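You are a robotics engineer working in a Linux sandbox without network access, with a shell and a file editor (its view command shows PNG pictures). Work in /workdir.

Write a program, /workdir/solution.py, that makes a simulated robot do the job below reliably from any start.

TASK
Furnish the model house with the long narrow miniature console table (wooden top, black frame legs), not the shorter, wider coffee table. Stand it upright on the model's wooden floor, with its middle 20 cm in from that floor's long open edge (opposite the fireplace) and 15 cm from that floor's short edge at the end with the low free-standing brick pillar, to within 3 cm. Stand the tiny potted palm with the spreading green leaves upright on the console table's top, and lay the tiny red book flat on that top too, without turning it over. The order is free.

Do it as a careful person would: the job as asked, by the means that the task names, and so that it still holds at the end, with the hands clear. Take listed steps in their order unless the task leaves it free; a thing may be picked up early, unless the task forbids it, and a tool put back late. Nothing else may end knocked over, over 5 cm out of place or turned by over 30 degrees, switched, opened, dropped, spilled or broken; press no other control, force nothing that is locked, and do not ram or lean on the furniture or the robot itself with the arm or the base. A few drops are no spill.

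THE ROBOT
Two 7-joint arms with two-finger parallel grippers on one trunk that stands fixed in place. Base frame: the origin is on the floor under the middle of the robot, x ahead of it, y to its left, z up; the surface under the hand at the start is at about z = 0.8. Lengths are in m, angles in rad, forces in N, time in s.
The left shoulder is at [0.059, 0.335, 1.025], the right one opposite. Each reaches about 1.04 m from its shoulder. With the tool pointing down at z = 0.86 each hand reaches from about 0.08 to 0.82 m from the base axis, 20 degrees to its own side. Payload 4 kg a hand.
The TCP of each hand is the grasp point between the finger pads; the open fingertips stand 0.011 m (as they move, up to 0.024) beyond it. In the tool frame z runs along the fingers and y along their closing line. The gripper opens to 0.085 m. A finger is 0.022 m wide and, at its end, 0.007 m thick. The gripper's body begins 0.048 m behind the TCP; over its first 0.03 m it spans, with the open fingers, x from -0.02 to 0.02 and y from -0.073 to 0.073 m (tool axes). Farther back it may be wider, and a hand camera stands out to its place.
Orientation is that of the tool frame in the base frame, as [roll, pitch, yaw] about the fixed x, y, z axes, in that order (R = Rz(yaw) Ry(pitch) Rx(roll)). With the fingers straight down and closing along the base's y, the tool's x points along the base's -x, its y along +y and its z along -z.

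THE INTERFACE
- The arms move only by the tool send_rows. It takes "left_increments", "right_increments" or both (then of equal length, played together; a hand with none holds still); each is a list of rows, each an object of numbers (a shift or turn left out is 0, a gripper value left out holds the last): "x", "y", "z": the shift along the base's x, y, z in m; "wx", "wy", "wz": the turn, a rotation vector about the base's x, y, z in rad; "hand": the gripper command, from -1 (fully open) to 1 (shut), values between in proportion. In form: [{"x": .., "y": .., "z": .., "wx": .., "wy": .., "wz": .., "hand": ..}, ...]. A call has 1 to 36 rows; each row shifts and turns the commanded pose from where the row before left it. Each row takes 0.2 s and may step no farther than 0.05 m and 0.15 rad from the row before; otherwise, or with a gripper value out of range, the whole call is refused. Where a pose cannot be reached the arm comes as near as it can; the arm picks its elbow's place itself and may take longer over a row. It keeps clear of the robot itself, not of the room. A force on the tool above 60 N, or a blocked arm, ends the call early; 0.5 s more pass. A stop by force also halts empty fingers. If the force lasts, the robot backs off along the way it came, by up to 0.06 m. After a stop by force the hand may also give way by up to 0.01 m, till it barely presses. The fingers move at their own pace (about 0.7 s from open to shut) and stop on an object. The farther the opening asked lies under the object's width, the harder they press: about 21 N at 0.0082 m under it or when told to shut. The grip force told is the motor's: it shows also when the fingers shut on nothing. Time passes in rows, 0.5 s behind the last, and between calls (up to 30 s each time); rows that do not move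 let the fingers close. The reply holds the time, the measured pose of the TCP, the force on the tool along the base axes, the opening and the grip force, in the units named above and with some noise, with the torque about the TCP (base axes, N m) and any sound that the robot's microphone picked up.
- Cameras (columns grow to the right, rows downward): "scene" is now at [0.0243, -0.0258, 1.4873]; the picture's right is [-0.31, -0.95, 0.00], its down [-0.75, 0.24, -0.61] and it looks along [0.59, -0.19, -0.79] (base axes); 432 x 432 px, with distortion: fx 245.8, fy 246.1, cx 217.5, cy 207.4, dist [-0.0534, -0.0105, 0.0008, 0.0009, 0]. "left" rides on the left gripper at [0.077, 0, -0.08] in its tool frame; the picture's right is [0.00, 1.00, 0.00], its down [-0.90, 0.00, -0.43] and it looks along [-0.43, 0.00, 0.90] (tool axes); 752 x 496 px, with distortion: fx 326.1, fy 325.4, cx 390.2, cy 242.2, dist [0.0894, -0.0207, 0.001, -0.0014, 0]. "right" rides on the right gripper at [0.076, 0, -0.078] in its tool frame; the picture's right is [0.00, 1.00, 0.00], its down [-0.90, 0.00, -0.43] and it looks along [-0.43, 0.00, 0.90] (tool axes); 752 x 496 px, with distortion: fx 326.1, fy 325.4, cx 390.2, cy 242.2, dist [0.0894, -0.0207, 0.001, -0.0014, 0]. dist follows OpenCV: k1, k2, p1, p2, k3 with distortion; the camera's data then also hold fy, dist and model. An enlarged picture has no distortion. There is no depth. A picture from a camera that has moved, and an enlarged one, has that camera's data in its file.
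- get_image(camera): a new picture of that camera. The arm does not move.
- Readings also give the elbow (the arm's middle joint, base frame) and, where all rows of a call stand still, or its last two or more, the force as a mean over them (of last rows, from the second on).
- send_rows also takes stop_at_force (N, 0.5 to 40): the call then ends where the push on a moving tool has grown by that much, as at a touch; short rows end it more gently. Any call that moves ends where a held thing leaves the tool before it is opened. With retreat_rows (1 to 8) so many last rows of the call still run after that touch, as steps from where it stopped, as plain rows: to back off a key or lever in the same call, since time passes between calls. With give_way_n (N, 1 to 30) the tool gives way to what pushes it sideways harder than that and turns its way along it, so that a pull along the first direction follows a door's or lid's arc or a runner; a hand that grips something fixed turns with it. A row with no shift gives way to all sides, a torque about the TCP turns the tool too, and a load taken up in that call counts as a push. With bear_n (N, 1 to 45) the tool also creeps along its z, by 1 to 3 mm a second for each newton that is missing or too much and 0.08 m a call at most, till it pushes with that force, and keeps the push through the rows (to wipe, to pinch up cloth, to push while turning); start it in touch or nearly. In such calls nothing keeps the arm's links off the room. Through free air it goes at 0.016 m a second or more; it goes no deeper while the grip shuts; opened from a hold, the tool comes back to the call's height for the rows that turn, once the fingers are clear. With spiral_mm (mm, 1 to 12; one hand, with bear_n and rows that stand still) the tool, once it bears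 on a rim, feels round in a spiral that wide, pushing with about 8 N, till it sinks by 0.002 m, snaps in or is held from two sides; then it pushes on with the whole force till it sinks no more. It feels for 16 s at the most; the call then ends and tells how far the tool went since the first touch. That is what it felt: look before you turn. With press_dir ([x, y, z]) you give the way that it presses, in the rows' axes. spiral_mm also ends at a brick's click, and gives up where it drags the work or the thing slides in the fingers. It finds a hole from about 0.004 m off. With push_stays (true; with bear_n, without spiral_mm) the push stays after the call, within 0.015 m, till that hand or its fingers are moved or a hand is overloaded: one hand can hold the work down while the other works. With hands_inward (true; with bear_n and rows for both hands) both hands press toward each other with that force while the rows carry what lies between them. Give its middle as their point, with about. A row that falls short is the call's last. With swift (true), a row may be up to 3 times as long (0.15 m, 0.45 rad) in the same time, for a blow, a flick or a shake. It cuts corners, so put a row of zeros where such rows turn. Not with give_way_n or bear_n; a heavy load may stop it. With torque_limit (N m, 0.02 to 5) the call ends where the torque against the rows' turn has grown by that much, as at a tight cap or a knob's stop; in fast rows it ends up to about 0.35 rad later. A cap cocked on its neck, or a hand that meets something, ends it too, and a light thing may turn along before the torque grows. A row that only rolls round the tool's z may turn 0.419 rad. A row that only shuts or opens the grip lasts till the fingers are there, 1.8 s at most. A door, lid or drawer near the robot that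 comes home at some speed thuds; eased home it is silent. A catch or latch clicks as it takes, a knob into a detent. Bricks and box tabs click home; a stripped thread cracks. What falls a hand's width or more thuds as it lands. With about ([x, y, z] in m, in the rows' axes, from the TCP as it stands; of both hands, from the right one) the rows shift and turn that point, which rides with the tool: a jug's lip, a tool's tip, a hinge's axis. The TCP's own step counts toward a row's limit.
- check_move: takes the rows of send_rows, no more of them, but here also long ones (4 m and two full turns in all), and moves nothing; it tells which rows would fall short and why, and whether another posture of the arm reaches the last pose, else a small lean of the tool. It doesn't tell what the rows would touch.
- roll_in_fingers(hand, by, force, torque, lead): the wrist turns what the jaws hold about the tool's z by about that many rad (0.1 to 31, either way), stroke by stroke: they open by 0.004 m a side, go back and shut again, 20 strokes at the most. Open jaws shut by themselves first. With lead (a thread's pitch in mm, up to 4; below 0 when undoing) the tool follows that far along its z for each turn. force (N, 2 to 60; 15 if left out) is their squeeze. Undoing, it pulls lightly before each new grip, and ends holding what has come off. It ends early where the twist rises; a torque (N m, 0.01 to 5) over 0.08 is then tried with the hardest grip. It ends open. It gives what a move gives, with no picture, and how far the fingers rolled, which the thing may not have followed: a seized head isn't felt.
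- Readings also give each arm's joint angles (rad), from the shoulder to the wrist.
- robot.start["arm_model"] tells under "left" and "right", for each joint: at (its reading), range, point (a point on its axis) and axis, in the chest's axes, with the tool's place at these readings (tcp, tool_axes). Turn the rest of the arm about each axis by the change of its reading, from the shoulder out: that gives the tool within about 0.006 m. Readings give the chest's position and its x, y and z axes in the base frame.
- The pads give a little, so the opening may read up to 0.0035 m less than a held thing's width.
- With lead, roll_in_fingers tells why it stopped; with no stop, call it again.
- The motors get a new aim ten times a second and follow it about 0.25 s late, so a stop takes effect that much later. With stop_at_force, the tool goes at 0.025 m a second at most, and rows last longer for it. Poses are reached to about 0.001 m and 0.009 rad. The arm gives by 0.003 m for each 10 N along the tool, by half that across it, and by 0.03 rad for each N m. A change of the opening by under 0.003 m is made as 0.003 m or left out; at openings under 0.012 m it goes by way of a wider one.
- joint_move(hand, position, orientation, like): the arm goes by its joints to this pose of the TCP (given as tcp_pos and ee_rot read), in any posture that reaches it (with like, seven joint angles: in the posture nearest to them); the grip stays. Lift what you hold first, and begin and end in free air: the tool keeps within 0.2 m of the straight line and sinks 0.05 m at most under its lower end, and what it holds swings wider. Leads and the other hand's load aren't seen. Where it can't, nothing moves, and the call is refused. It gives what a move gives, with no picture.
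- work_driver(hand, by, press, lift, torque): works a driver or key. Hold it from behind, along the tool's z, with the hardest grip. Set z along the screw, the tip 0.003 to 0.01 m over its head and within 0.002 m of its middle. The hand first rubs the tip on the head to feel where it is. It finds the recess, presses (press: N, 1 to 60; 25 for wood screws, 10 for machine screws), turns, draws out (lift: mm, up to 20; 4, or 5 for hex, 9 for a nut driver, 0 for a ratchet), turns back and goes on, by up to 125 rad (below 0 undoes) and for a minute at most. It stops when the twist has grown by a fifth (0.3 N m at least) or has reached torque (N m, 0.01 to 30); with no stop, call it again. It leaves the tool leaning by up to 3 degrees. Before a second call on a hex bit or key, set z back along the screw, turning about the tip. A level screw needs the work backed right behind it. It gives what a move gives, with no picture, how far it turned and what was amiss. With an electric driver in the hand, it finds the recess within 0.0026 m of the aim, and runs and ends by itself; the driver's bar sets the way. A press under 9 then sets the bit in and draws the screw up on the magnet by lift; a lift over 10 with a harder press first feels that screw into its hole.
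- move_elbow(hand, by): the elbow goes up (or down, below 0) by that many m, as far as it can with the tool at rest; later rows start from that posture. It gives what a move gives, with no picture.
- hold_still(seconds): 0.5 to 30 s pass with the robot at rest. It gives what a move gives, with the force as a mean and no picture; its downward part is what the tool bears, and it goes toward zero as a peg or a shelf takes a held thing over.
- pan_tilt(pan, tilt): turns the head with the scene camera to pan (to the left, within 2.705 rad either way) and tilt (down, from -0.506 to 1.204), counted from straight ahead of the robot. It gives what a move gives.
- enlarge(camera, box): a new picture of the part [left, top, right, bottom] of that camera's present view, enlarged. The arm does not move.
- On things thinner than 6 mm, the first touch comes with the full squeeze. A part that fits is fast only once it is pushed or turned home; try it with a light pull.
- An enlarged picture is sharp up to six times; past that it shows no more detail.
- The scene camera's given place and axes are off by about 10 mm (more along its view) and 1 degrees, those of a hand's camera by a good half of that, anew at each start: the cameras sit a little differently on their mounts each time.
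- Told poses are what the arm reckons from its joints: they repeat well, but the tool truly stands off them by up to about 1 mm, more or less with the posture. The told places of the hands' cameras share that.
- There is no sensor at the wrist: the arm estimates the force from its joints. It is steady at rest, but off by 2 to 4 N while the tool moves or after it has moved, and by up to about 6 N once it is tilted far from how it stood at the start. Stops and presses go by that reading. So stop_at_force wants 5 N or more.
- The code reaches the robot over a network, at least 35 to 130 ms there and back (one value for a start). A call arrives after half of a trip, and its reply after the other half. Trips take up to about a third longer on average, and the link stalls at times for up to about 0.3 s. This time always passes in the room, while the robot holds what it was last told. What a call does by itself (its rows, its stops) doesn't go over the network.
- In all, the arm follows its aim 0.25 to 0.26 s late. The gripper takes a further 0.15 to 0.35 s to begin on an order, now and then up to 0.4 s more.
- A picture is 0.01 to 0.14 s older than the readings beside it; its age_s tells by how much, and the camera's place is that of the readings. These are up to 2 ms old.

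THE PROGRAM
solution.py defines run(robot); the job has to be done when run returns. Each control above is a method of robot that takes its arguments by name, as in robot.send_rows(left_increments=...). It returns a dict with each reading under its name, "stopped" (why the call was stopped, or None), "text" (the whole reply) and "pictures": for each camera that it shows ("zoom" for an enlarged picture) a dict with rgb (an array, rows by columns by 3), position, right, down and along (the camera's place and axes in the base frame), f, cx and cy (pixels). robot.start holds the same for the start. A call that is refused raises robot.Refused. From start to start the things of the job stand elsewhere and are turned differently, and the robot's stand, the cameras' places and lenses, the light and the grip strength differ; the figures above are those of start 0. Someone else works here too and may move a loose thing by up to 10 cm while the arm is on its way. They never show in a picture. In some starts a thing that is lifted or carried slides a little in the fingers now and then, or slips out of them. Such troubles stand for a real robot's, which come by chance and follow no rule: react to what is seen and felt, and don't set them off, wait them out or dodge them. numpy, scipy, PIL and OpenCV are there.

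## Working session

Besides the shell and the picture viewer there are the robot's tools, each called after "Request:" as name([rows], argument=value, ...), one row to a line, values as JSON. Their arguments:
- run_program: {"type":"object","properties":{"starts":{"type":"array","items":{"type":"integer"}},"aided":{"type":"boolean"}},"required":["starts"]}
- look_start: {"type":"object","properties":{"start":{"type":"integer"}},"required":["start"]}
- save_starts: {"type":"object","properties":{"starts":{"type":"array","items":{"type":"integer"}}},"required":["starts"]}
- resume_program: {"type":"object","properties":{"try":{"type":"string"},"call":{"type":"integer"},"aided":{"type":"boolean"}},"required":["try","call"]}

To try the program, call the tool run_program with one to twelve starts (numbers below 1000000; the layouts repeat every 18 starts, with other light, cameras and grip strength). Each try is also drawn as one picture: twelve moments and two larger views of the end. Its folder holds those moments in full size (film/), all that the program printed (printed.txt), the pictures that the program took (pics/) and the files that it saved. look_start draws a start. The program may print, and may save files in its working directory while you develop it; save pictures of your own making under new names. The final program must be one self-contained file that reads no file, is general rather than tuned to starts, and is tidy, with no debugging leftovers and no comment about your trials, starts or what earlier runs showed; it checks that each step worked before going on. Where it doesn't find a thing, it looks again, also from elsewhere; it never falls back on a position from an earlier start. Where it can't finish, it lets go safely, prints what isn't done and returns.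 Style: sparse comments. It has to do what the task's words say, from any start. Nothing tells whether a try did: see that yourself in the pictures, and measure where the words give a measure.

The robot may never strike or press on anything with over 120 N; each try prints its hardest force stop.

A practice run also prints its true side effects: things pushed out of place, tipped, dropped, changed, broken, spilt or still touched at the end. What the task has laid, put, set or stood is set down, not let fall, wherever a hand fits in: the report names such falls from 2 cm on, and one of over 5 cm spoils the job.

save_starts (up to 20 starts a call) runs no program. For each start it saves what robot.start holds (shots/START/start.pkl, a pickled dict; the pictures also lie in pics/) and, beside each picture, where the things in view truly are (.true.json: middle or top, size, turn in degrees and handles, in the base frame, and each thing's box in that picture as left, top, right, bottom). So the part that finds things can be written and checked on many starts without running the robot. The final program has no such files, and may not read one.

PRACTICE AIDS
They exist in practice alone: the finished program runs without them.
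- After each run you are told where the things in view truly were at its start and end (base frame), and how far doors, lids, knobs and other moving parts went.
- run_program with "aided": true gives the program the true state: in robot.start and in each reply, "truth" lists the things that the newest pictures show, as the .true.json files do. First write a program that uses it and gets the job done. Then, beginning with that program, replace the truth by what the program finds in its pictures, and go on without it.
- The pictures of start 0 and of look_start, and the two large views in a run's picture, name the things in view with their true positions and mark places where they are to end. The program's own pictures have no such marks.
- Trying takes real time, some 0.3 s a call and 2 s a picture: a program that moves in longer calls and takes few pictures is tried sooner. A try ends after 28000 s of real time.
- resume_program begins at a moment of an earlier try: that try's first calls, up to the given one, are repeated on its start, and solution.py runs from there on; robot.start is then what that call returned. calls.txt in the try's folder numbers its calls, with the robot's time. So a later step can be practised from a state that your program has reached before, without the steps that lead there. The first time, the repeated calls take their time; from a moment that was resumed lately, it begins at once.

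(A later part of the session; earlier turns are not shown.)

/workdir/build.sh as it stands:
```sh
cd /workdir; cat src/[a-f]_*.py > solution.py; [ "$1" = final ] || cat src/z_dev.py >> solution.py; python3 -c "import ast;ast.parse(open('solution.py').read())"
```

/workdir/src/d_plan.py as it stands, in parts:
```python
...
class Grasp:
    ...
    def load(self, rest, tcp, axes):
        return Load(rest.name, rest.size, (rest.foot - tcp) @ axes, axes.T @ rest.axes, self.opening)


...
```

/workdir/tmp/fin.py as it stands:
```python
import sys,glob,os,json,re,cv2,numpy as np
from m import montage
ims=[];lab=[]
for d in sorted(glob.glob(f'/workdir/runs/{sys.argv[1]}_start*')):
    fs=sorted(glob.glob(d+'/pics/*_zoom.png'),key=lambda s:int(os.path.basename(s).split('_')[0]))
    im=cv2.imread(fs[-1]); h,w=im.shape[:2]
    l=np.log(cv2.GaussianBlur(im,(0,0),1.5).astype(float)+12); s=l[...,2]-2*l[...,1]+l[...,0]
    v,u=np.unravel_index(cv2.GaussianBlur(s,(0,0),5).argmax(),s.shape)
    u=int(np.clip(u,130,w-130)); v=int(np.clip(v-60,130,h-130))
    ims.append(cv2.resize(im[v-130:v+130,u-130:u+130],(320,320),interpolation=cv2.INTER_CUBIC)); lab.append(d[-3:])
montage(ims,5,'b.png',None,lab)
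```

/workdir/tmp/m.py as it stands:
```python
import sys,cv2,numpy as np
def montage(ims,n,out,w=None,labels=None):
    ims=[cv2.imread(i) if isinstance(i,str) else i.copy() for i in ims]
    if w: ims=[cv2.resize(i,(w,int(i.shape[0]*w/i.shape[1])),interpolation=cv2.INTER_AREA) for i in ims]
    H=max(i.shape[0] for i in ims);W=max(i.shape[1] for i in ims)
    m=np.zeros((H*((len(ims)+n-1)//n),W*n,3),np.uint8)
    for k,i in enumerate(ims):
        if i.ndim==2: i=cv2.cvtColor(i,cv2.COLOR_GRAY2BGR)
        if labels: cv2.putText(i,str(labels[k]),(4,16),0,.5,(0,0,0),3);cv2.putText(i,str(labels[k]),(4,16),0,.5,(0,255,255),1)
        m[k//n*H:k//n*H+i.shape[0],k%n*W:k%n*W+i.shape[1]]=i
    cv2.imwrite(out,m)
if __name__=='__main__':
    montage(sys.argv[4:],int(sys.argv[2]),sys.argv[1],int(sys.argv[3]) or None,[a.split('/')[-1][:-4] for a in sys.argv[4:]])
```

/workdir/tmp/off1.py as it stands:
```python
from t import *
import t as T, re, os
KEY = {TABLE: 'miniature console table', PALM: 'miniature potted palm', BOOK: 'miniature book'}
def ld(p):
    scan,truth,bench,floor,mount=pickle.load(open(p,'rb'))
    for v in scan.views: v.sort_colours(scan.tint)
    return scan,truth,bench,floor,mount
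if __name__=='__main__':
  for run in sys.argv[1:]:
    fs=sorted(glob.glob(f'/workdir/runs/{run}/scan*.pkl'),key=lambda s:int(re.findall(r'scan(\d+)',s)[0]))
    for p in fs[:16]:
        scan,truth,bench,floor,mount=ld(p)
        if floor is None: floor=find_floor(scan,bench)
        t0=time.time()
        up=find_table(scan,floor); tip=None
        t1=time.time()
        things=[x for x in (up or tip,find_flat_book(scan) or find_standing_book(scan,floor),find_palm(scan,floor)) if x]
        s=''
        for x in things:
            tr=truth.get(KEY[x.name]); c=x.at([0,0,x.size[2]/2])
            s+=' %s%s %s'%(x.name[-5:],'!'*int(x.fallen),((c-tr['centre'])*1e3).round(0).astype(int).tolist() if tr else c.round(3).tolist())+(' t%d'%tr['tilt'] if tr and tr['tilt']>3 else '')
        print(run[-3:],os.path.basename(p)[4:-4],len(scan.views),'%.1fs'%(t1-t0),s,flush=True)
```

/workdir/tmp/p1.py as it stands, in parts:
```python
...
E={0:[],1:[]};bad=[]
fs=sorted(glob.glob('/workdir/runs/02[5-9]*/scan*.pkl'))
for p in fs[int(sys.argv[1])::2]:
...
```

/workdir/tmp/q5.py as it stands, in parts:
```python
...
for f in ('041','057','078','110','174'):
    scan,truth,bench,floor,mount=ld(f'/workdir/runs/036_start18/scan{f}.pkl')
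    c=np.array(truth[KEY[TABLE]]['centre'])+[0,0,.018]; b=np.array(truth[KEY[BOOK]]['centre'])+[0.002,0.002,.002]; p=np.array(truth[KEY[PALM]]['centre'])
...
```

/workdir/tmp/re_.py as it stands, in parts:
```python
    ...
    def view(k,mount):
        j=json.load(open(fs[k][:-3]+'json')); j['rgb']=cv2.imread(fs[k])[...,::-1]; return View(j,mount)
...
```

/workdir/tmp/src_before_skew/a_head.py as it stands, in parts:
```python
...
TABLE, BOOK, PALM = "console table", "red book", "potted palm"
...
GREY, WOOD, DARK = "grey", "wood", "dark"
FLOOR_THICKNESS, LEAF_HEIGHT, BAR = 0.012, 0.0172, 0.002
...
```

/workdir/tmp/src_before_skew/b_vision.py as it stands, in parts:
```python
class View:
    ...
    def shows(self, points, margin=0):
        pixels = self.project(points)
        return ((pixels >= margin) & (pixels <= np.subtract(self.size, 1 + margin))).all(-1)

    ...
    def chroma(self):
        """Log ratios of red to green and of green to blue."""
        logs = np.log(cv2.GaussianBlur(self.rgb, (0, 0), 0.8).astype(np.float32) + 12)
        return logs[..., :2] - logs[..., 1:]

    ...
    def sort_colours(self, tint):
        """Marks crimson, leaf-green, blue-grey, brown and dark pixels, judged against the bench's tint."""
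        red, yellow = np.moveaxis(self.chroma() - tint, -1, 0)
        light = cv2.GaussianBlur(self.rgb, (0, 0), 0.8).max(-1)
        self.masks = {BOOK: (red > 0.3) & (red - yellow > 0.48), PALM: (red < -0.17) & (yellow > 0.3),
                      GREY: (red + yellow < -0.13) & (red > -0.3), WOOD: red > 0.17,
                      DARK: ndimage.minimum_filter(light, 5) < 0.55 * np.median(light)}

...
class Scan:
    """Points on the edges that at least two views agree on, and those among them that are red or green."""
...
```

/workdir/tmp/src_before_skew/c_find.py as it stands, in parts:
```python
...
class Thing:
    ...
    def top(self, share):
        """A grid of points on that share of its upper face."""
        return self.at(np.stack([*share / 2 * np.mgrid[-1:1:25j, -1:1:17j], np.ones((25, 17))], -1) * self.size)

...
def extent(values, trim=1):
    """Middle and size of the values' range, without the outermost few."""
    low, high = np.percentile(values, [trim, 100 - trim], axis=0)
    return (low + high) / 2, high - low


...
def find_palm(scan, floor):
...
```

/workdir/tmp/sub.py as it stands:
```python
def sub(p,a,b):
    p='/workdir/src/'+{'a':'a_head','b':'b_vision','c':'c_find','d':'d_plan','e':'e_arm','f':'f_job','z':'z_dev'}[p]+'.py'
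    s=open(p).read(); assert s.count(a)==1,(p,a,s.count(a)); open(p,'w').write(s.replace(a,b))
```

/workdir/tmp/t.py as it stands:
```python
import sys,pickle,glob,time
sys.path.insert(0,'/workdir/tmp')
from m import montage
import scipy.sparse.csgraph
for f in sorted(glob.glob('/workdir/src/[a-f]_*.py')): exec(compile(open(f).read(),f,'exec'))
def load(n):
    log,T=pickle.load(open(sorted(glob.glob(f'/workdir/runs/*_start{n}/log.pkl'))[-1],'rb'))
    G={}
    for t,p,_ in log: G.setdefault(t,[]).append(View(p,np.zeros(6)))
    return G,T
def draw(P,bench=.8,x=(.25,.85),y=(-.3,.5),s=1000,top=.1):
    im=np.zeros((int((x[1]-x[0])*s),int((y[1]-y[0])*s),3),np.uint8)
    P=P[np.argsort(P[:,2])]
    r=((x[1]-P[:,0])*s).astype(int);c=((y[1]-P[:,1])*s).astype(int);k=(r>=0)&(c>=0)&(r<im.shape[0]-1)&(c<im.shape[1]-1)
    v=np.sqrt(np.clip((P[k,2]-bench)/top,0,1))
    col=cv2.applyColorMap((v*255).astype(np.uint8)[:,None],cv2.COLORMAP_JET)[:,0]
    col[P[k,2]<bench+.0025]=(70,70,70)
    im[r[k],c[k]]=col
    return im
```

```bash
cd /workdir/tmp; cp -r ../src src_before_tint; python - <<'E'
from sub import sub
sub('b','''        self.masks = {BOOK: (red > 0.3) & (red - yellow > 0.48), PALM: (red < -0.17) & (yellow > 0.3),
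                      GREY: (red + yellow < -0.13) & (red > -0.3), WOOD: red > 0.17,
                      DARK: ndimage.minimum_filter(light, 5) < 0.55 * np.median(light)}''',
'''        self.masks = {BOOK: (red > 0.3) & (red - yellow > 0.48),
                      PALM: (red < -0.1) & (red < 0.2 * yellow - 0.23) & (yellow > 0.3),
                      GREY: (red * (light < GLARE) + yellow < -0.13) & (red > -0.3),
                      WOOD: red > 0.17,
                      DARK: ndimage.minimum_filter(light, 5) < 0.55 * np.median(light)}''')
sub('b','''def meet(o1''','''def bench_tint(views):
    """The bench's chroma; overexposure pales it, so then it is taken to be no paler than light wood."""
    tint = np.median([view.chroma()[::8, ::8] for view in views], (0, 1, 2))
    glaring = np.mean([view.rgb[..., 0] >= GLARE for view in views]) > 0.35
    return np.maximum(tint, LIGHT_WOOD) if glaring else tint


def meet(o1''')
sub('a','''FLOOR_THICKNESS, LEAF''','''GLARE, LIGHT_WOOD = 250, (0.15, 0.2)
FLOOR_THICKNESS, LEAF''')
sub('f',"np.median([view.chroma()[::8, ::8] for view in views[:6]], (0, 1, 2))","bench_tint(views[:6])")
sub('f','''        # The palm's yaw is free, so the fingers get to close across the top.
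        closing = self.load.frame[1]
        yaw = self.table.yaw + (np.arctan2(closing[0], closing[1]) if name == PALM else 0)
''','''        # The fingers centre what they hold, so they had best close across the narrow top.
        yaw = self.table.yaw + np.arctan2(*self.load.frame[1, :2])
''')
E
cat > p2.py <<'E'
from off1 import *
E={0:[],1:[]};bad=[]
fs=sorted(glob.glob('/workdir/runs/02[5-9]*/scan*.pkl')+glob.glob('/workdir/runs/03[0-6]*/scan*.pkl')); c=0
for p in fs[int(sys.argv[1])::2]:
    scan,truth,bench,floor,mount=pickle.load(open(p,'rb')); t=truth.get(KEY[PALM])
    if floor is None or not t or len(scan.views)>4 or sum(v.shows(np.array(t['centre']),40) for v in scan.views)<4: continue
    for v in scan.views: v.sort_colours(scan.tint)
    old=find_palm(scan,floor)
    scan=Scan(scan.views,bench,np.array([.15,.2]) if 'start18/' in p else scan.tint)
    th=find_palm(scan,floor); tag=p[14:17]+'_'+p[-15:-4].replace('/scan',':')
    if th is None or th.fallen!=(t['tilt']>40): bad.append((tag,t['tilt'],th and th.fallen,old and old.fallen)); continue
    if old: E[int(th.fallen)].append(np.r_[(th.foot-t['centre'])*1e3,(old.foot-t['centre'])*1e3,(extent(th.points)[1]-extent(old.points)[1])[:2]*1e3])
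for k in E: print(k,len(E[k])); print(np.percentile(E[k],[0,5,50,95,100],axis=0).round(1))
print(len(bad),bad[:20])
E
export OMP_NUM_THREADS=1; (timeout 560 python p2.py 0 > p2a.txt 2>&1 &  timeout 560 python p2.py 1 > p2b.txt 2>&1; wait); cat p2a.txt p2b.txt
```

```text
0 48
[[ -1.1  -1.5 -12.7  -1.3  -1.4 -12.7  -0.1  -0.1]
 [ -0.9  -1.2 -12.2  -0.9  -1.1 -12.3  -0.   -0. ]
 [  0.1  -0.1 -10.5   0.   -0.  -10.5   0.2   0.3]
 [  1.2   1.5  -8.6   1.3   1.4  -9.    0.8   0.6]
 [  1.5   2.   -8.3   1.5   1.9  -8.4   0.9   0.7]]
1 69
[[ -2.6  -1.3 -11.7  -2.7  -1.4 -11.7  -0.4  -0.5]
 [ -1.1  -0.7  -9.3  -1.1  -0.7  -9.2  -0.   -0.1]
 [ -0.2  -0.   -6.6  -0.2  -0.1  -6.6   0.6   0.3]
 [  0.9   1.7  -2.8   0.8   1.7  -3.    2.3   1. ]
 [  1.2   2.1  -1.4   1.3   2.4  -1.5   3.7   3.1]]
2 [('034_159:046', 79, None, None), ('035_161:085', 77, None, None)]
0 60
[[ -1.5  -1.6 -12.7  -1.5  -1.7 -12.7  -0.   -0.1]
 [ -1.4  -0.8 -11.9  -1.2  -0.9 -11.9  -0.   -0. ]
 [ -0.3   0.1 -10.1  -0.3   0.1 -10.1   0.2   0.2]
 [  1.2   1.3  -8.8   0.9   1.4  -8.9   0.6   0.5]
 [  1.5   1.7  -7.1   1.3   1.7  -7.3   1.    0.8]]
1 70
[[ -6.9  -1.4 -11.9  -6.6  -1.6 -11.9  -0.3  -0.2]
 [ -1.2  -1.2  -9.8  -1.3  -1.3  -9.7  -0.   -0.1]
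 [ -0.1  -0.1  -6.5  -0.   -0.1  -6.2   0.4   0.3]
 [  0.9   1.6  -3.    0.9   1.6  -3.    1.1   1. ]
 [  1.4   1.9  -2.7   1.3   2.9  -2.7   1.3   2. ]]
2 [('034_159:056', 79, None, None), ('035_161:075', 77, None, None)]
```

```bash
cd /workdir; sh build.sh; awk 'length>120{print FILENAME": "FNR}' src/[a-f]*.py; python -c "import ast;ast.parse(open('solution.py').read())"
```

```text
(no output)
```

Request:
run_program(starts=[18,1028,1065,1070,1013,1007,1072,11], aided=true)

```text
start 18: the program ran to its end; ended at 329 s after 171 calls; force stops 0; side effects: none; picture: runs/041_start18/film.png
truly, at the start (base frame, m): miniature console table middle [0.61, 0.0, 0.818], turned 92.0 degrees; model right room floor top [0.485, -0.15, 0.812], turned 90.0 degrees; miniature potted palm middle [0.549, 0.114, 0.811], turned -29.0 degrees; miniature console top top [0.61, 0.0, 0.837], turned 92.0 degrees; miniature book middle [0.461, 0.152, 0.802], turned -50.0 degrees; miniature grey sofa middle [0.507, -0.305, 0.832], turned 94.0 degrees; model house middle [0.5, -0.41, 1.006], turned 90.0 degrees; miniature log middle [0.363, -0.32, 0.844], turned 90.0 degrees; miniature log middle [0.362, -0.328, 0.847], turned 90.0 degrees; miniature log middle [0.361, -0.335, 0.844], turned 90.0 degrees; miniature log middle [0.361, -0.315, 0.834], turned 90.0 degrees; miniature log middle [0.363, -0.334, 0.835], turned 90.0 degrees; miniature log middle [0.364, -0.327, 0.834], turned 90.0 degrees; miniature log middle [0.362, -0.34, 0.834], turned 90.0 degrees; keep box lid middle [0.294, 0.2, 0.858], turned to -0.0 degrees (shut 0.0, open 105.0); resin armchair print middle [0.465, 0.311, 0.822], turned -180.0 degrees
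truly, at the end (base frame, m): miniature console table middle [0.499, -0.198, 0.831], turned 90.0 degrees; model right room floor top [0.485, -0.15, 0.812], turned 90.0 degrees; miniature potted palm middle [0.502, -0.198, 0.86], turned -159.0 degrees; miniature console top top [0.499, -0.198, 0.849], turned 90.0 degrees; miniature book middle [0.477, -0.197, 0.851], turned -1.0 degrees; miniature armchair middle [0.475, 0.015, 0.818], turned -175.0 degrees; miniature rug middle [0.326, 0.038, 0.801], its own corners [[0.396, -0.016, 0.801], [0.396, 0.082, 0.801], [0.258, 0.09, 0.801], [0.257, -0.008, 0.801]], 100% lying open; miniature armchair middle [0.47, 0.095, 0.818], turned 170.0 degrees; miniature grey sofa middle [0.507, -0.305, 0.832], turned 94.0 degrees; miniature coffee table middle [0.59, 0.065, 0.81], turned 87.0 degrees; miniature floor lamp middle [0.545, 0.15, 0.841], turned 90.0 degrees; model house middle [0.5, -0.41, 1.006], turned 90.0 degrees; floor veneer strip middle [0.43, 0.175, 0.801], turned -180.0 degrees; miniature vase middle [0.615, 0.12, 0.808], turned 90.0 degrees; keep box lid middle [0.294, 0.2, 0.858], turned to -0.0 degrees (shut 0.0, open 105.0); floor veneer strip middle [0.43, 0.207, 0.801], turned -178.0 degrees
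truly, parts that move: keep box lid turns from 0 (shut) to 105 (open) degrees: -0 at the start, -0 to -0 on the way, -0 at the end; miniature lamp switch slides from 0 (shut) to 4 (open) mm: 0 at the start, 0 to 0 on the way, 0 at the end; curing box door turns from 0 (shut) to 115 (open) degrees: 0 at the start, 0 to 0 on the way, 0 at the end
Setback: the red book is no longer where it was seen
Done.

start 1028: the program ran to its end; ended at 326 s after 177 calls; force stops 0; side effects: none; picture: runs/041_start1028/film.png
truly, at the start (base frame, m): miniature console table middle [0.557, 0.082, 0.818], turned 92.0 degrees; model right room floor top [0.435, -0.05, 0.812], turned 90.0 degrees; miniature potted palm middle [0.517, 0.291, 0.811], turned 74.0 degrees; miniature console top top [0.557, 0.082, 0.837], turned 92.0 degrees; miniature book middle [0.473, 0.162, 0.802], turned -39.0 degrees; soft dusting brush middle [0.525, 0.346, 0.805], turned 179.0 degrees; resin armchair print middle [0.415, 0.411, 0.822], turned -180.0 degrees; miniature floor lamp middle [0.495, 0.25, 0.841], turned 90.0 degrees; miniature grey sofa middle [0.456, -0.205, 0.832], turned 94.0 degrees; steel drip tray middle [0.415, 0.446, 0.806], turned 90.0 degrees; plywood floor panel middle [0.535, 0.49, 0.804], turned 91.0 degrees; resin footstool print middle [0.415, 0.486, 0.815], turned -180.0 degrees; floor veneer strip middle [0.38, 0.307, 0.801], turned -178.0 degrees; miniature fruit bowl middle [0.565, 0.255, 0.804], turned 90.0 degrees; floor veneer strip middle [0.38, 0.275, 0.801], turned -180.0 degrees; miniature log middle [0.659, 0.338, 0.807], turned 90.0 degrees
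truly, at the end (base frame, m): miniature console table middle [0.45, -0.098, 0.831], turned 90.0 degrees; model right room floor top [0.435, -0.05, 0.812], turned 90.0 degrees; miniature potted palm middle [0.453, -0.099, 0.86], turned -69.0 degrees; miniature console top top [0.45, -0.098, 0.849], turned 90.0 degrees; miniature book middle [0.416, -0.098, 0.851], turned 90.0 degrees; miniature armchair middle [0.425, 0.115, 0.818], turned -175.0 degrees; miniature rug middle [0.276, 0.138, 0.801], its own corners [[0.346, 0.084, 0.801], [0.346, 0.182, 0.801], [0.208, 0.19, 0.801], [0.207, 0.092, 0.801]], 100% lying open; miniature armchair middle [0.42, 0.195, 0.818], turned 170.0 degrees; miniature grey sofa middle [0.456, -0.205, 0.832], turned 94.0 degrees; miniature coffee table middle [0.54, 0.165, 0.81], turned 87.0 degrees; miniature floor lamp middle [0.495, 0.25, 0.841], turned 90.0 degrees; model house middle [0.45, -0.31, 1.006], turned 90.0 degrees; floor veneer strip middle [0.38, 0.275, 0.801], turned -180.0 degrees; miniature vase middle [0.565, 0.22, 0.808], turned 90.0 degrees; keep box lid middle [0.244, 0.3, 0.858], turned to -0.0 degrees (shut 0.0, open 105.0); floor veneer strip middle [0.38, 0.307, 0.801], turned -178.0 degrees
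truly, parts that move: miniature lamp switch slides from 0 (shut) to 4 (open) mm: 0 at the start, 0 to 0 on the way, 0 at the end; keep box lid turns from 0 (shut) to 105 (open) degrees: -0 at the start, -0 to -0 on the way, -0 at the end
Setback: the potted palm has tilted in the fingers
Done.

start 1065: the program ran to its end; ended at 424 s after 249 calls; force stops 0; side effects: none; picture: runs/041_start1065/film.png
truly, at the start (base frame, m): miniature console table middle [0.61, 0.029, 0.818], turned 92.0 degrees; model right room floor top [0.485, -0.1, 0.812], turned 90.0 degrees; miniature potted palm middle [0.424, 0.078, 0.811], turned -79.0 degrees; miniature console top top [0.61, 0.029, 0.837], turned 92.0 degrees; miniature book middle [0.598, 0.068, 0.802], turned -146.0 degrees; miniature grey sofa middle [0.506, -0.255, 0.832], turned 94.0 degrees; model house middle [0.5, -0.36, 1.006], turned 90.0 degrees; miniature floor lamp middle [0.545, 0.2, 0.841], turned 90.0 degrees; miniature armchair middle [0.47, 0.145, 0.818], turned 170.0 degrees; floor veneer strip middle [0.43, 0.225, 0.801], turned -180.0 degrees; floor veneer strip middle [0.43, 0.257, 0.801], turned -178.0 degrees; soft dusting brush middle [0.575, 0.296, 0.805], turned 179.0 degrees; miniature coffee table middle [0.59, 0.115, 0.81], turned 87.0 degrees; resin armchair print middle [0.465, 0.361, 0.822], turned -180.0 degrees; miniature fruit bowl middle [0.615, 0.205, 0.804], turned 90.0 degrees; miniature vase middle [0.615, 0.17, 0.808], turned 90.0 degrees
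truly, at the end (base frame, m): miniature console table middle [0.501, -0.148, 0.831], turned 90.0 degrees; model right room floor top [0.485, -0.1, 0.812], turned 90.0 degrees; miniature potted palm middle [0.506, -0.147, 0.86], turned 107.0 degrees; miniature console top top [0.501, -0.148, 0.849], turned 90.0 degrees; miniature book middle [0.466, -0.15, 0.851], turned -90.0 degrees; miniature armchair middle [0.475, 0.065, 0.818], turned -175.0 degrees; miniature coffee table middle [0.59, 0.115, 0.81], turned 87.0 degrees; miniature armchair middle [0.47, 0.145, 0.818], turned 170.0 degrees; miniature grey sofa middle [0.506, -0.255, 0.832], turned 94.0 degrees; miniature rug middle [0.326, 0.088, 0.801], its own corners [[0.396, 0.033, 0.801], [0.397, 0.132, 0.801], [0.258, 0.14, 0.801], [0.257, 0.042, 0.801]], 100% lying open; miniature floor lamp middle [0.545, 0.2, 0.841], turned 90.0 degrees; miniature cushion middle [0.718, 0.042, 0.804], turned 102.0 degrees; miniature vase middle [0.615, 0.17, 0.808], turned 90.0 degrees; model house middle [0.5, -0.36, 1.006], turned 90.0 degrees; floor veneer strip middle [0.43, 0.225, 0.801], turned -180.0 degrees; miniature fruit bowl middle [0.615, 0.205, 0.804], turned 90.0 degrees
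truly, parts that move: keep box lid turns from 0 (shut) to 105 (open) degrees: -0 at the start, -0 to -0 on the way, -0 at the end; miniature lamp switch slides from 0 (shut) to 4 (open) mm: 0 at the start, 0 to 0 on the way, 0 at the end
Setback: the red book slipped out
Setback: the potted palm has tilted in the fingers
Done.

start 1070: the program ran to its end; ended at 327 s after 171 calls; force stops 0; side effects: none; picture: runs/041_start1070/film.png
truly, at the start (base frame, m): miniature console table middle [0.571, 0.043, 0.818], turned 92.0 degrees; model right room floor top [0.435, -0.1, 0.812], turned 90.0 degrees; miniature potted palm middle [0.473, 0.243, 0.811], turned -49.0 degrees; miniature console top top [0.571, 0.043, 0.837], turned 92.0 degrees; miniature book middle [0.508, 0.338, 0.802], turned 52.0 degrees; miniature grey sofa middle [0.457, -0.255, 0.832], turned 94.0 degrees; resin armchair print middle [0.415, 0.361, 0.822], turned -180.0 degrees; miniature floor lamp middle [0.495, 0.2, 0.841], turned 90.0 degrees; soft dusting brush middle [0.525, 0.296, 0.805], turned 179.0 degrees; steel drip tray middle [0.415, 0.396, 0.806], turned 90.0 degrees; floor veneer strip middle [0.38, 0.257, 0.801], turned -178.0 degrees; resin footstool print middle [0.415, 0.436, 0.815], turned -180.0 degrees; floor veneer strip middle [0.38, 0.225, 0.801], turned -180.0 degrees; model house middle [0.45, -0.36, 1.006], turned 90.0 degrees; keep box lid middle [0.244, 0.25, 0.858], turned to -0.0 degrees (shut 0.0, open 105.0); miniature armchair middle [0.42, 0.145, 0.818], turned 170.0 degrees
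truly, at the end (base frame, m): miniature console table middle [0.45, -0.149, 0.831], turned 90.0 degrees; model right room floor top [0.435, -0.1, 0.812], turned 90.0 degrees; miniature potted palm middle [0.453, -0.15, 0.86], turned 18.0 degrees; miniature console top top [0.45, -0.149, 0.849], turned 90.0 degrees; miniature book middle [0.428, -0.151, 0.851], turned -29.0 degrees; miniature armchair middle [0.425, 0.065, 0.818], turned -175.0 degrees; miniature armchair middle [0.42, 0.145, 0.818], turned 170.0 degrees; miniature rug middle [0.276, 0.088, 0.801], its own corners [[0.346, 0.034, 0.801], [0.346, 0.132, 0.801], [0.208, 0.14, 0.801], [0.207, 0.042, 0.801]], 100% lying open; miniature grey sofa middle [0.457, -0.255, 0.832], turned 94.0 degrees; miniature coffee table middle [0.54, 0.115, 0.81], turned 87.0 degrees; miniature floor lamp middle [0.495, 0.2, 0.841], turned 90.0 degrees; model house middle [0.45, -0.36, 1.006], turned 90.0 degrees; floor veneer strip middle [0.38, 0.225, 0.801], turned -180.0 degrees; miniature vase middle [0.565, 0.17, 0.808], turned 90.0 degrees; keep box lid middle [0.244, 0.25, 0.858], turned to -0.0 degrees (shut 0.0, open 105.0); miniature cushion middle [0.668, 0.042, 0.804], turned 102.0 degrees
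truly, parts that move: keep box lid turns from 0 (shut) to 105 (open) degrees: -0 at the start, -0 to -0 on the way, -0 at the end; miniature lamp switch slides from 0 (shut) to 4 (open) mm: 0 at the start, 0 to 0 on the way, 0 at the end
Setback: the red book is no longer where it was seen
Done.

start 1013: the program ran to its end; ended at 272 s after 142 calls; force stops 0; side effects: none; picture: runs/041_start1013/film.png
truly, at the start (base frame, m): miniature console table middle [0.579, 0.095, 0.818], turned 92.0 degrees; model right room floor top [0.435, -0.05, 0.812], turned 90.0 degrees; miniature potted palm middle [0.504, 0.303, 0.811], turned 149.0 degrees; miniature console top top [0.579, 0.095, 0.837], turned 92.0 degrees; miniature book middle [0.593, 0.305, 0.802], turned 45.0 degrees; miniature grey sofa middle [0.456, -0.205, 0.832], turned 94.0 degrees; miniature log middle [0.313, -0.22, 0.844], turned 90.0 degrees; miniature log middle [0.311, -0.228, 0.847], turned 90.0 degrees; model house middle [0.45, -0.31, 1.006], turned 90.0 degrees; miniature log middle [0.311, -0.215, 0.834], turned 90.0 degrees; miniature log middle [0.311, -0.235, 0.844], turned 90.0 degrees; miniature log middle [0.314, -0.227, 0.834], turned 90.0 degrees; miniature log middle [0.313, -0.234, 0.835], turned 90.0 degrees; miniature floor lamp middle [0.495, 0.25, 0.841], turned 90.0 degrees; resin armchair print middle [0.415, 0.411, 0.822], turned -180.0 degrees; miniature armchair middle [0.425, 0.115, 0.818], turned -175.0 degrees
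truly, at the end (base frame, m): miniature console table middle [0.451, -0.098, 0.831], turned 90.0 degrees; model right room floor top [0.435, -0.05, 0.812], turned 90.0 degrees; miniature potted palm middle [0.456, -0.098, 0.86], turned 109.0 degrees; miniature console top top [0.451, -0.098, 0.849], turned 90.0 degrees; miniature book middle [0.414, -0.098, 0.851], turned 90.0 degrees; miniature armchair middle [0.425, 0.115, 0.818], turned -175.0 degrees; miniature armchair middle [0.42, 0.195, 0.818], turned 170.0 degrees; miniature coffee table middle [0.54, 0.165, 0.81], turned 87.0 degrees; miniature rug middle [0.276, 0.138, 0.801], its own corners [[0.346, 0.084, 0.801], [0.346, 0.182, 0.801], [0.208, 0.19, 0.801], [0.207, 0.092, 0.801]], 100% lying open; miniature grey sofa middle [0.456, -0.205, 0.832], turned 94.0 degrees; miniature floor lamp middle [0.495, 0.25, 0.841], turned 90.0 degrees; miniature vase middle [0.565, 0.22, 0.808], turned 90.0 degrees; model house middle [0.45, -0.31, 1.006], turned 90.0 degrees; floor veneer strip middle [0.38, 0.275, 0.801], turned -180.0 degrees; miniature cushion middle [0.668, 0.092, 0.804], turned 102.0 degrees; miniature fruit bowl middle [0.565, 0.255, 0.804], turned 90.0 degrees
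truly, parts that move: keep box lid turns from 0 (shut) to 105 (open) degrees: -0 at the start, -0 to -0 on the way, -0 at the end; miniature lamp switch slides from 0 (shut) to 4 (open) mm: 0 at the start, 0 to 0 on the way, 0 at the end
Done.

start 1007: the program ran to its end; ended at 262 s after 142 calls; force stops 0; side effects: none; picture: runs/041_start1007/film.png
truly, at the start (base frame, m): miniature console table middle [0.625, -0.02, 0.818], turned 92.0 degrees; model right room floor top [0.485, -0.15, 0.812], turned 90.0 degrees; miniature potted palm middle [0.54, 0.013, 0.811], turned 180.0 degrees; miniature console top top [0.625, -0.02, 0.837], turned 92.0 degrees; miniature book middle [0.645, 0.146, 0.802], turned -13.0 degrees; miniature box tree middle [0.353, -0.313, 0.928], turned 90.0 degrees; miniature floor lamp middle [0.545, 0.15, 0.841], turned 90.0 degrees; soft dusting brush middle [0.575, 0.246, 0.805], turned 179.0 degrees; miniature armchair middle [0.47, 0.095, 0.818], turned 170.0 degrees; floor veneer strip middle [0.43, 0.175, 0.801], turned -180.0 degrees; floor veneer strip middle [0.43, 0.207, 0.801], turned -178.0 degrees; resin armchair print middle [0.465, 0.311, 0.822], turned -180.0 degrees; miniature fruit bowl middle [0.615, 0.155, 0.804], turned 90.0 degrees; miniature vase middle [0.615, 0.12, 0.808], turned 90.0 degrees; miniature coffee table middle [0.59, 0.065, 0.81], turned 87.0 degrees; keep box lid middle [0.294, 0.2, 0.858], turned to -0.0 degrees (shut 0.0, open 105.0)
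truly, at the end (base frame, m): miniature console table middle [0.501, -0.201, 0.831], turned 90.0 degrees; model right room floor top [0.485, -0.15, 0.812], turned 90.0 degrees; miniature potted palm middle [0.506, -0.201, 0.86], turned 7.0 degrees; miniature console top top [0.501, -0.201, 0.849], turned 90.0 degrees; miniature book middle [0.466, -0.201, 0.851], turned 1.0 degrees; miniature armchair middle [0.475, 0.015, 0.818], turned -175.0 degrees; miniature armchair middle [0.47, 0.095, 0.818], turned 170.0 degrees; miniature coffee table middle [0.59, 0.065, 0.81], turned 87.0 degrees; miniature rug middle [0.326, 0.038, 0.801], its own corners [[0.396, -0.016, 0.801], [0.396, 0.082, 0.801], [0.258, 0.09, 0.801], [0.257, -0.008, 0.801]], 100% lying open; miniature grey sofa middle [0.507, -0.305, 0.832], turned 94.0 degrees; miniature floor lamp middle [0.545, 0.15, 0.841], turned 90.0 degrees; miniature vase middle [0.615, 0.12, 0.808], turned 90.0 degrees; model house middle [0.5, -0.41, 1.006], turned 90.0 degrees; floor veneer strip middle [0.43, 0.175, 0.801], turned -180.0 degrees; miniature fruit bowl middle [0.615, 0.155, 0.804], turned 90.0 degrees; keep box lid middle [0.294, 0.2, 0.858], turned to -0.0 degrees (shut 0.0, open 105.0)
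truly, parts that move: keep box lid turns from 0 (shut) to 105 (open) degrees: -0 at the start, -0 to -0 on the way, -0 at the end; miniature lamp switch slides from 0 (shut) to 4 (open) mm: 0 at the start, 0 to 0 on the way, 0 at the end; curing box door turns from 0 (shut) to 115 (open) degrees: 0 at the start, 0 to 0 on the way, 0 at the end
Done.

start 1072: the program ran to its end; ended at 491 s after 277 calls; force stops 0; side effects: none; picture: runs/041_start1072/film.png
truly, at the start (base frame, m): miniature console table middle [0.581, 0.063, 0.818], turned 92.0 degrees; model right room floor top [0.485, -0.1, 0.812], turned 90.0 degrees; miniature potted palm middle [0.641, 0.248, 0.811], turned 46.0 degrees; miniature console top top [0.581, 0.063, 0.837], turned 92.0 degrees; miniature book middle [0.588, 0.253, 0.802], turned -72.0 degrees; miniature box tree middle [0.353, -0.263, 0.928], turned 90.0 degrees; miniature armchair middle [0.475, 0.065, 0.818], turned -175.0 degrees; keep box lid middle [0.294, 0.25, 0.858], turned to -0.0 degrees (shut 0.0, open 105.0); miniature grey sofa middle [0.507, -0.255, 0.832], turned 94.0 degrees; miniature log middle [0.363, -0.27, 0.844], turned 90.0 degrees; floor veneer strip middle [0.43, 0.225, 0.801], turned -180.0 degrees; wooden keep box middle [0.29, 0.25, 0.827], turned 90.0 degrees; floor veneer strip middle [0.43, 0.257, 0.801], turned -178.0 degrees; miniature armchair middle [0.47, 0.145, 0.818], turned 170.0 degrees; miniature floor lamp middle [0.545, 0.2, 0.841], turned 90.0 degrees; miniature rug middle [0.326, 0.088, 0.801], its own corners [[0.396, 0.034, 0.801], [0.396, 0.132, 0.801], [0.258, 0.14, 0.801], [0.257, 0.042, 0.801]], 100% lying open
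truly, at the end (base frame, m): miniature console table middle [0.501, -0.148, 0.831], turned 90.0 degrees; model right room floor top [0.485, -0.1, 0.812], turned 90.0 degrees; miniature potted palm middle [0.505, -0.148, 0.86], turned -103.0 degrees; miniature console top top [0.501, -0.148, 0.849], turned 90.0 degrees; miniature book middle [0.479, -0.148, 0.851], turned -90.0 degrees; miniature armchair middle [0.475, 0.065, 0.818], turned -175.0 degrees; miniature coffee table middle [0.59, 0.115, 0.81], turned 87.0 degrees; miniature armchair middle [0.47, 0.145, 0.818], turned 170.0 degrees; miniature grey sofa middle [0.507, -0.255, 0.832], turned 94.0 degrees; miniature rug middle [0.326, 0.088, 0.801], its own corners [[0.396, 0.034, 0.801], [0.396, 0.132, 0.801], [0.258, 0.14, 0.801], [0.257, 0.042, 0.801]], 100% lying open; miniature floor lamp middle [0.545, 0.2, 0.841], turned 90.0 degrees; miniature vase middle [0.615, 0.17, 0.808], turned 90.0 degrees; miniature cushion middle [0.718, 0.042, 0.804], turned 102.0 degrees; model house middle [0.5, -0.36, 1.006], turned 90.0 degrees; floor veneer strip middle [0.43, 0.225, 0.801], turned -180.0 degrees; miniature fruit bowl middle [0.615, 0.205, 0.804], turned 90.0 degrees
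truly, parts that move: keep box lid turns from 0 (shut) to 105 (open) degrees: -0 at the start, -0 to -0 on the way, -0 at the end; miniature lamp switch slides from 0 (shut) to 4 (open) mm: 0 at the start, 0 to 0 on the way, 0 at the end
Setback: the red book slipped out
Setback: the potted palm slipped out
Done.

start 11: the program ran to its end; ended at 580 s after 331 calls; force stops 0; side effects: none; picture: runs/041_start11/film.png
truly, at the start (base frame, m): miniature console table middle [0.529, 0.032, 0.818], turned 92.0 degrees; model right room floor top [0.435, -0.1, 0.812], turned 90.0 degrees; miniature potted palm middle [0.617, 0.135, 0.811], turned -120.0 degrees; miniature console top top [0.529, 0.032, 0.837], turned 92.0 degrees; miniature book middle [0.449, 0.225, 0.802], turned 119.0 degrees; miniature box tree middle [0.303, -0.263, 0.928], turned 90.0 degrees; miniature grey sofa middle [0.457, -0.255, 0.832], turned 94.0 degrees; keep box lid middle [0.244, 0.25, 0.858], turned to -0.0 degrees (shut 0.0, open 105.0); miniature log middle [0.313, -0.27, 0.844], turned 90.0 degrees; miniature log middle [0.312, -0.278, 0.847], turned 90.0 degrees; miniature floor lamp middle [0.495, 0.2, 0.841], turned 90.0 degrees; model house middle [0.45, -0.36, 1.006], turned 90.0 degrees; miniature log middle [0.311, -0.285, 0.844], turned 90.0 degrees; miniature log middle [0.313, -0.284, 0.835], turned 90.0 degrees; floor veneer strip middle [0.38, 0.257, 0.801], turned -178.0 degrees; floor veneer strip middle [0.38, 0.225, 0.801], turned -180.0 degrees
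truly, at the end (base frame, m): miniature console table middle [0.45, -0.148, 0.831], turned -90.0 degrees; model right room floor top [0.435, -0.1, 0.812], turned 90.0 degrees; miniature potted palm middle [0.451, -0.148, 0.86], turned -165.0 degrees; miniature console top top [0.45, -0.148, 0.849], turned -90.0 degrees; miniature book middle [0.408, -0.148, 0.851], turned 91.0 degrees; miniature armchair middle [0.425, 0.065, 0.818], turned -175.0 degrees; miniature armchair middle [0.42, 0.145, 0.818], turned 170.0 degrees; miniature rug middle [0.276, 0.088, 0.801], its own corners [[0.346, 0.034, 0.801], [0.346, 0.132, 0.801], [0.208, 0.14, 0.801], [0.207, 0.042, 0.801]], 100% lying open; miniature grey sofa middle [0.457, -0.255, 0.832], turned 94.0 degrees; miniature coffee table middle [0.54, 0.117, 0.81], turned 85.0 degrees; miniature floor lamp middle [0.495, 0.2, 0.841], turned 90.0 degrees; model house middle [0.45, -0.36, 1.006], turned 90.0 degrees; floor veneer strip middle [0.379, 0.225, 0.801], turned -180.0 degrees; miniature vase middle [0.565, 0.17, 0.808], turned 90.0 degrees; keep box lid middle [0.244, 0.25, 0.858], turned to -0.0 degrees (shut 0.0, open 105.0); floor veneer strip middle [0.38, 0.257, 0.801], turned -178.0 degrees
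truly, parts that move: keep box lid turns from 0 (shut) to 105 (open) degrees: -0 at the start, -0 to -0 on the way, -0 at the end; miniature lamp switch slides from 0 (shut) to 4 (open) mm: 0 at the start, 0 to 0 on the way, 0 at the end
Setback: the console table is no longer where it was seen
Done.
```

```bash
cd /workdir; grep -v -e ' way ' -e undone runs/041_start11/dev.txt | cut -c1-210; grep -e 'book' -e place -e offset runs/041_start18/dev.txt | cut -c1-200 | sed -n 2,12p; cd tmp; python fin.py 041
```

```text
#41 scan 19 ('table', [0.5294, 0.0318, 0.7978], 2, 0, ([0.529, 0.032, 0.818], 92.0, 0)) (' book', [0.4491, 0.2245, 0.7977], 29, 0, ([0.449, 0.225, 0.802], 119.0, 0)) (' palm', [0.6172, 0.1341, 0.798], 46, 0, ([
#41 survey 0.7991 [0.4507, -0.1478, 0.8111] [-1.8504, -2.4546, -2.2522, 3.9042, -0.1731, 2.1925]
#49 scan 4
#57 scan 4 ('table', [0.5294, 0.0319, 0.7979], 2, 0, ([0.529, 0.032, 0.818], 92.0, 0)) (' palm', [0.6162, 0.1344, 0.7984], 54, 0, ([0.617, 0.135, 0.811], -120.0, 0))
#57 grasp console table [0.5294, 0.0319, 0.8429] [0.0349, -0.0, 0.0] 0.023 0.033 left 0 rate 14.0
#60 offset None
#60 SETBACK in take the console table is no longer where it was seen
#70 scan 4
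#78 scan 4 ('table!', [0.5266, 0.1148, 0.8194], 6, 177, ([0.527, 0.115, 0.839], -84.0, 180)) (' palm', [0.6164, 0.1344, 0.798], 54, 0, ([0.617, 0.135, 0.811], -120.0, 0))
#86 scan 4 ('table!', [0.5266, 0.1154, 0.8208], 6, 180, ([0.527, 0.115, 0.839], -84.0, 180)) (' palm', [0.6162, 0.1343, 0.799], 57, 0, ([0.617, 0.135, 0.811], -120.0, 0))
#86 grasp console table [0.5862, 0.1218, 0.8641] [-1.4633, 0.0009, 0.0022] 0.002 0.017 left 2 rate 13.9
#89 offset 0.0
#92 picked console table [0.5865, 0.1213, 0.8648] [-1.461, -0.002, -0.0004] 0.0025 25.3 ([0.526, 0.114, 0.839], -84.0, 180)
#92 place [0.4507, -0.1328, 0.8111] 4.34
#95 carried console table [0.5065, -0.1541, 0.8685] [-1.943, 0.002, 0.0026] 0.0025 25.3 ([0.45, -0.133, 0.843], -111.0, 180)
#96    stop: stopped in row 17 (left hand): the force on the tool changed by as much as  [0.507, -0.155, 0.8562] 0.0025 25.6
#96 touch True off 1.4
#108 scan 4 ('table!', [0.4502, -0.1329, 0.8129], -21, 180, ([0.45, -0.133, 0.831], -111.0, 180))
#116 scan 4 ('table!', [0.4509, -0.133, 0.8118], -21, 179, ([0.45, -0.133, 0.831], -111.0, 180))
#116 grasp console table [0.4002, -0.0979, 0.8514] [1.2068, -0.6535, 0.0049] 0.002 0.017 left 1 rate 8.9
#124 offset 0.0
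#127 picked console table [0.401, -0.0981, 0.8515] [1.204, -0.654, 0.0046] 0.0025 24.9 ([0.452, -0.134, 0.831], -111.0, 180)
#127 place [0.4507, -0.0528, 0.8111] 1.72
#139 carried console table [0.5063, -0.0234, 0.8516] [-1.412, 0.904, 0.0004] 0.0025 24.9 ([0.45, -0.053, 0.836], 95.0, 91)
#140    stop: stopped in row 17 (left hand): the force on the tool changed by as much as  [0.5061, -0.0236, 0.8395] 0.0025 24.7
#140 touch True off 2.1
#155 scan 4 ('table!', [0.4499, -0.0539, 0.8091], 10, 88, ([0.45, -0.053, 0.824], -3.0, 90))
#163 scan 4 ('table!', [0.4503, -0.0523, 0.8105], 9, 88, ([0.45, -0.053, 0.824], -3.0, 90))
#163 grasp console table [0.5077, -0.0322, 0.8427] [-1.4172, 0.0297, 0.0123] 0.002 0.017 left 1 rate 11.4
#166 offset 0.0
#169 picked console table [0.5076, -0.0329, 0.8429] [-1.419, 0.03, 0.0136] 0.0025 25.0 ([0.45, -0.053, 0.825], 5.0, 90)
#169 place [0.4907, -0.0928, 0.8111] 4.08
#171 carried console table [0.4372, -0.0643, 0.8553] [0.934, -0.0, 0.0036] 0.0025 25.2 ([0.493, -0.091, 0.837], -135.0, 92)
#172    stop: stopped in row 14 (left hand): the force on the tool changed by as much as  [0.4373, -0.0644, 0.8432] 0.0025 25.4
#172 touch True off 1.6
#185 scan 4 ('table!', [0.4929, -0.093, 0.8115], -37, 92, ([0.493, -0.091, 0.824], -110.0, 90))
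#193 scan 4 ('table!', [0.493, -0.0912, 0.809], -35, 85, ([0.493, -0.091, 0.824], -110.0, 90))
#193 grasp console table [0.4479, -0.0513, 0.8487] [-2.1785, 0.8169, -0.0135] 0.002 0.017 left 0 rate 11.8
#200 offset 0.0
#203 picked console table [0.4484, -0.0512, 0.8492] [-2.175, 0.818, -0.0136] 0.0025 25.1 ([0.494, -0.091, 0.824], -10.0, 90)
#203 place [0.4307, -0.0528, 0.8111] 1.46
#219 carried console table [0.493, -0.0345, 0.8526] [1.461, -0.663, -0.0066] 0.0025 25.6 ([0.43, -0.053, 0.844], -96.0, 5)
#220    stop: stopped in row 17 (left hand): the force on the tool changed by as much as  [0.4929, -0.035, 0.8397] 0.0025 25.4
#220 touch True off 1.0
#238 scan 4 ('table', [0.4313, -0.0507, 0.8098], 173, 0, ([0.43, -0.051, 0.831], -97.0, 0))
#246 scan 4 ('table', [0.4312, -0.0514, 0.8111], 174, 0, ([0.43, -0.051, 0.831], -97.0, 0))
#246 grasp console table [0.4312, -0.0514, 0.8561] [-0.1134, -0.0, 0.0] 0.023 0.033 left 0 rate 14.0
#249 offset -0.000499999999999997
#252 picked console table [0.4314, -0.0521, 0.8565] [-0.11, -0.002, -0.0016] 0.0238 18.3 ([0.43, -0.052, 0.831], -96.0, 0)
#252 place [0.4507, -0.1478, 0.8111] 3.14
#254 carried console table [0.4508, -0.148, 0.8702] [0.004, 0.004, 0.0006] 0.0238 18.0 ([0.45, -0.148, 0.845], -90.0, 0)
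#255    stop: stopped in row 18 (left hand): the force on the tool changed by as much as  [0.4512, -0.1483, 0.8563] 0.0238 18.2
#255 touch True off 0.0
#267 scan 4 ('table', [0.4503, -0.1481, 0.8106], 0, 0, ([0.45, -0.148, 0.831], -90.0, 0))
#275 scan 4 (' book', [0.4492, 0.2247, 0.797], 28, 0, ([0.449, 0.225, 0.802], 119.0, 0))
#275 grasp red book [0.4492, 0.2247, 0.821] [-0.0267, -0.0, 0.0] 0.0184 0.0284 left 0 rate 12.3
#278 offset -7.035851143624052e-05
#280    stop: stopped in row 4 (left hand): the force on the tool changed by as much as w [0.4492, 0.224, 0.8233] 0.0288 0.1
#280 touch True off 2.3
#283 picked red book [0.4494, 0.2248, 0.8241] [-0.03, 0.007, -0.0016] 0.0115 20.9 ([0.443, 0.225, 0.803], 89.0, 3)
#283 place [0.4153, -0.1481, 0.8476] 0.53
#286 carried red book [0.4152, -0.1478, 0.879] [0.004, -0.007, 0.0016] 0.0115 18.0 ([0.409, -0.147, 0.858], 90.0, 3)
#287    stop: stopped in row 11 (left hand): the force on the tool changed by as much as  [0.4152, -0.148, 0.8732] 0.0115 18.1
#287 touch True off 1.5
#299 scan 4 ('table', [0.4502, -0.1481, 0.8102], 0, 0, ([0.45, -0.148, 0.831], -90.0, 0)) (' book', [0.408, -0.1479, 0.847], 0, 0, ([0.408, -0.148, 0.851], 91.0, 0))
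#307 scan 4 (' palm', [0.6171, 0.1341, 0.7982], 43, 0, ([0.617, 0.135, 0.811], -120.0, 0))
#307 grasp potted palm [0.6171, 0.1341, 0.8242] [0.75, -0.0, 0.0] 0.0164 0.0264 left 0 rate 13.9
#310 offset 0.0002019958333043803
#312    stop: stopped in row 10 (left hand): the force on the tool changed by as much as  [0.6168, 0.1347, 0.8234] 0.0266 0.1
#312 touch True off 1.2
#315 picked potted palm [0.6166, 0.1348, 0.8257] [0.751, 0.002, -0.0016] 0.0166 18.6 ([0.616, 0.135, 0.811], -122.0, 0)
#315 place [0.4502, -0.1481, 0.8472] 6.28
#318 carried potted palm [0.4508, -0.1485, 0.881] [-0.004, -0.003, -0.0036] 0.0166 18.7 ([0.451, -0.148, 0.866], -165.0, 0)
#319    stop: stopped in row 11 (left hand): the force on the tool changed by as much as  [0.4507, -0.1482, 0.8748] 0.0166 18.3
#319 touch True off 1.3
#331 scan 4 ('table', [0.4507, -0.1487, 0.8101], 0, 0, ([0.45, -0.148, 0.831], -90.0, 0)) (' book', [0.4082, -0.1481, 0.8473], 1, 0, ([0.408, -0.148, 0.851], 91.0, 0)) (' palm', [0.4505, -0.1479, 0.8478], 11, 0
#49 undone ['console table', 'red book', 'potted palm']
#60 offset -0.000499999999999997
#63 place [0.5, -0.1963, 0.8132] 0.0
#78 undone ['red book', 'potted palm']
#86 scan 4 (' book', [0.4605, 0.1525, 0.8006], 41, 0, ([0.461, 0.152, 0.802], -50.0, 0)) (' palm', [0.5484, 0.1148, 0.801], 135, 0, ([0.549, 0.114, 0.811], -29.0, 0))
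#86 grasp red book [0.4601, 0.1475, 0.8246] [-1.6417, -0.0, 0.0] 0.0198 0.0298 left 0 rate 12.1
#89 offset None
#89 SETBACK in take the red book is no longer where it was seen
#99 undone ['red book', 'potted palm']
#107 scan 4 (' book', [0.4218, 0.1272, 0.7995], 43, 0, ([0.422, 0.127, 0.802], -47.0, 0)) (' palm', [0.5487, 0.1138, 0.8003], 152, 0, ([0.549, 0.114, 0.811], -29.0, 0))
#115 scan 4 (' book', [0.4217, 0.1272, 0.7994], 43, 0, ([0.422, 0.127, 0.802], -47.0, 0)) (' palm', [0.5486, 0.1147, 0.8002], 143, 0, ([0.549, 0.114, 0.811], -29.0, 0))
```

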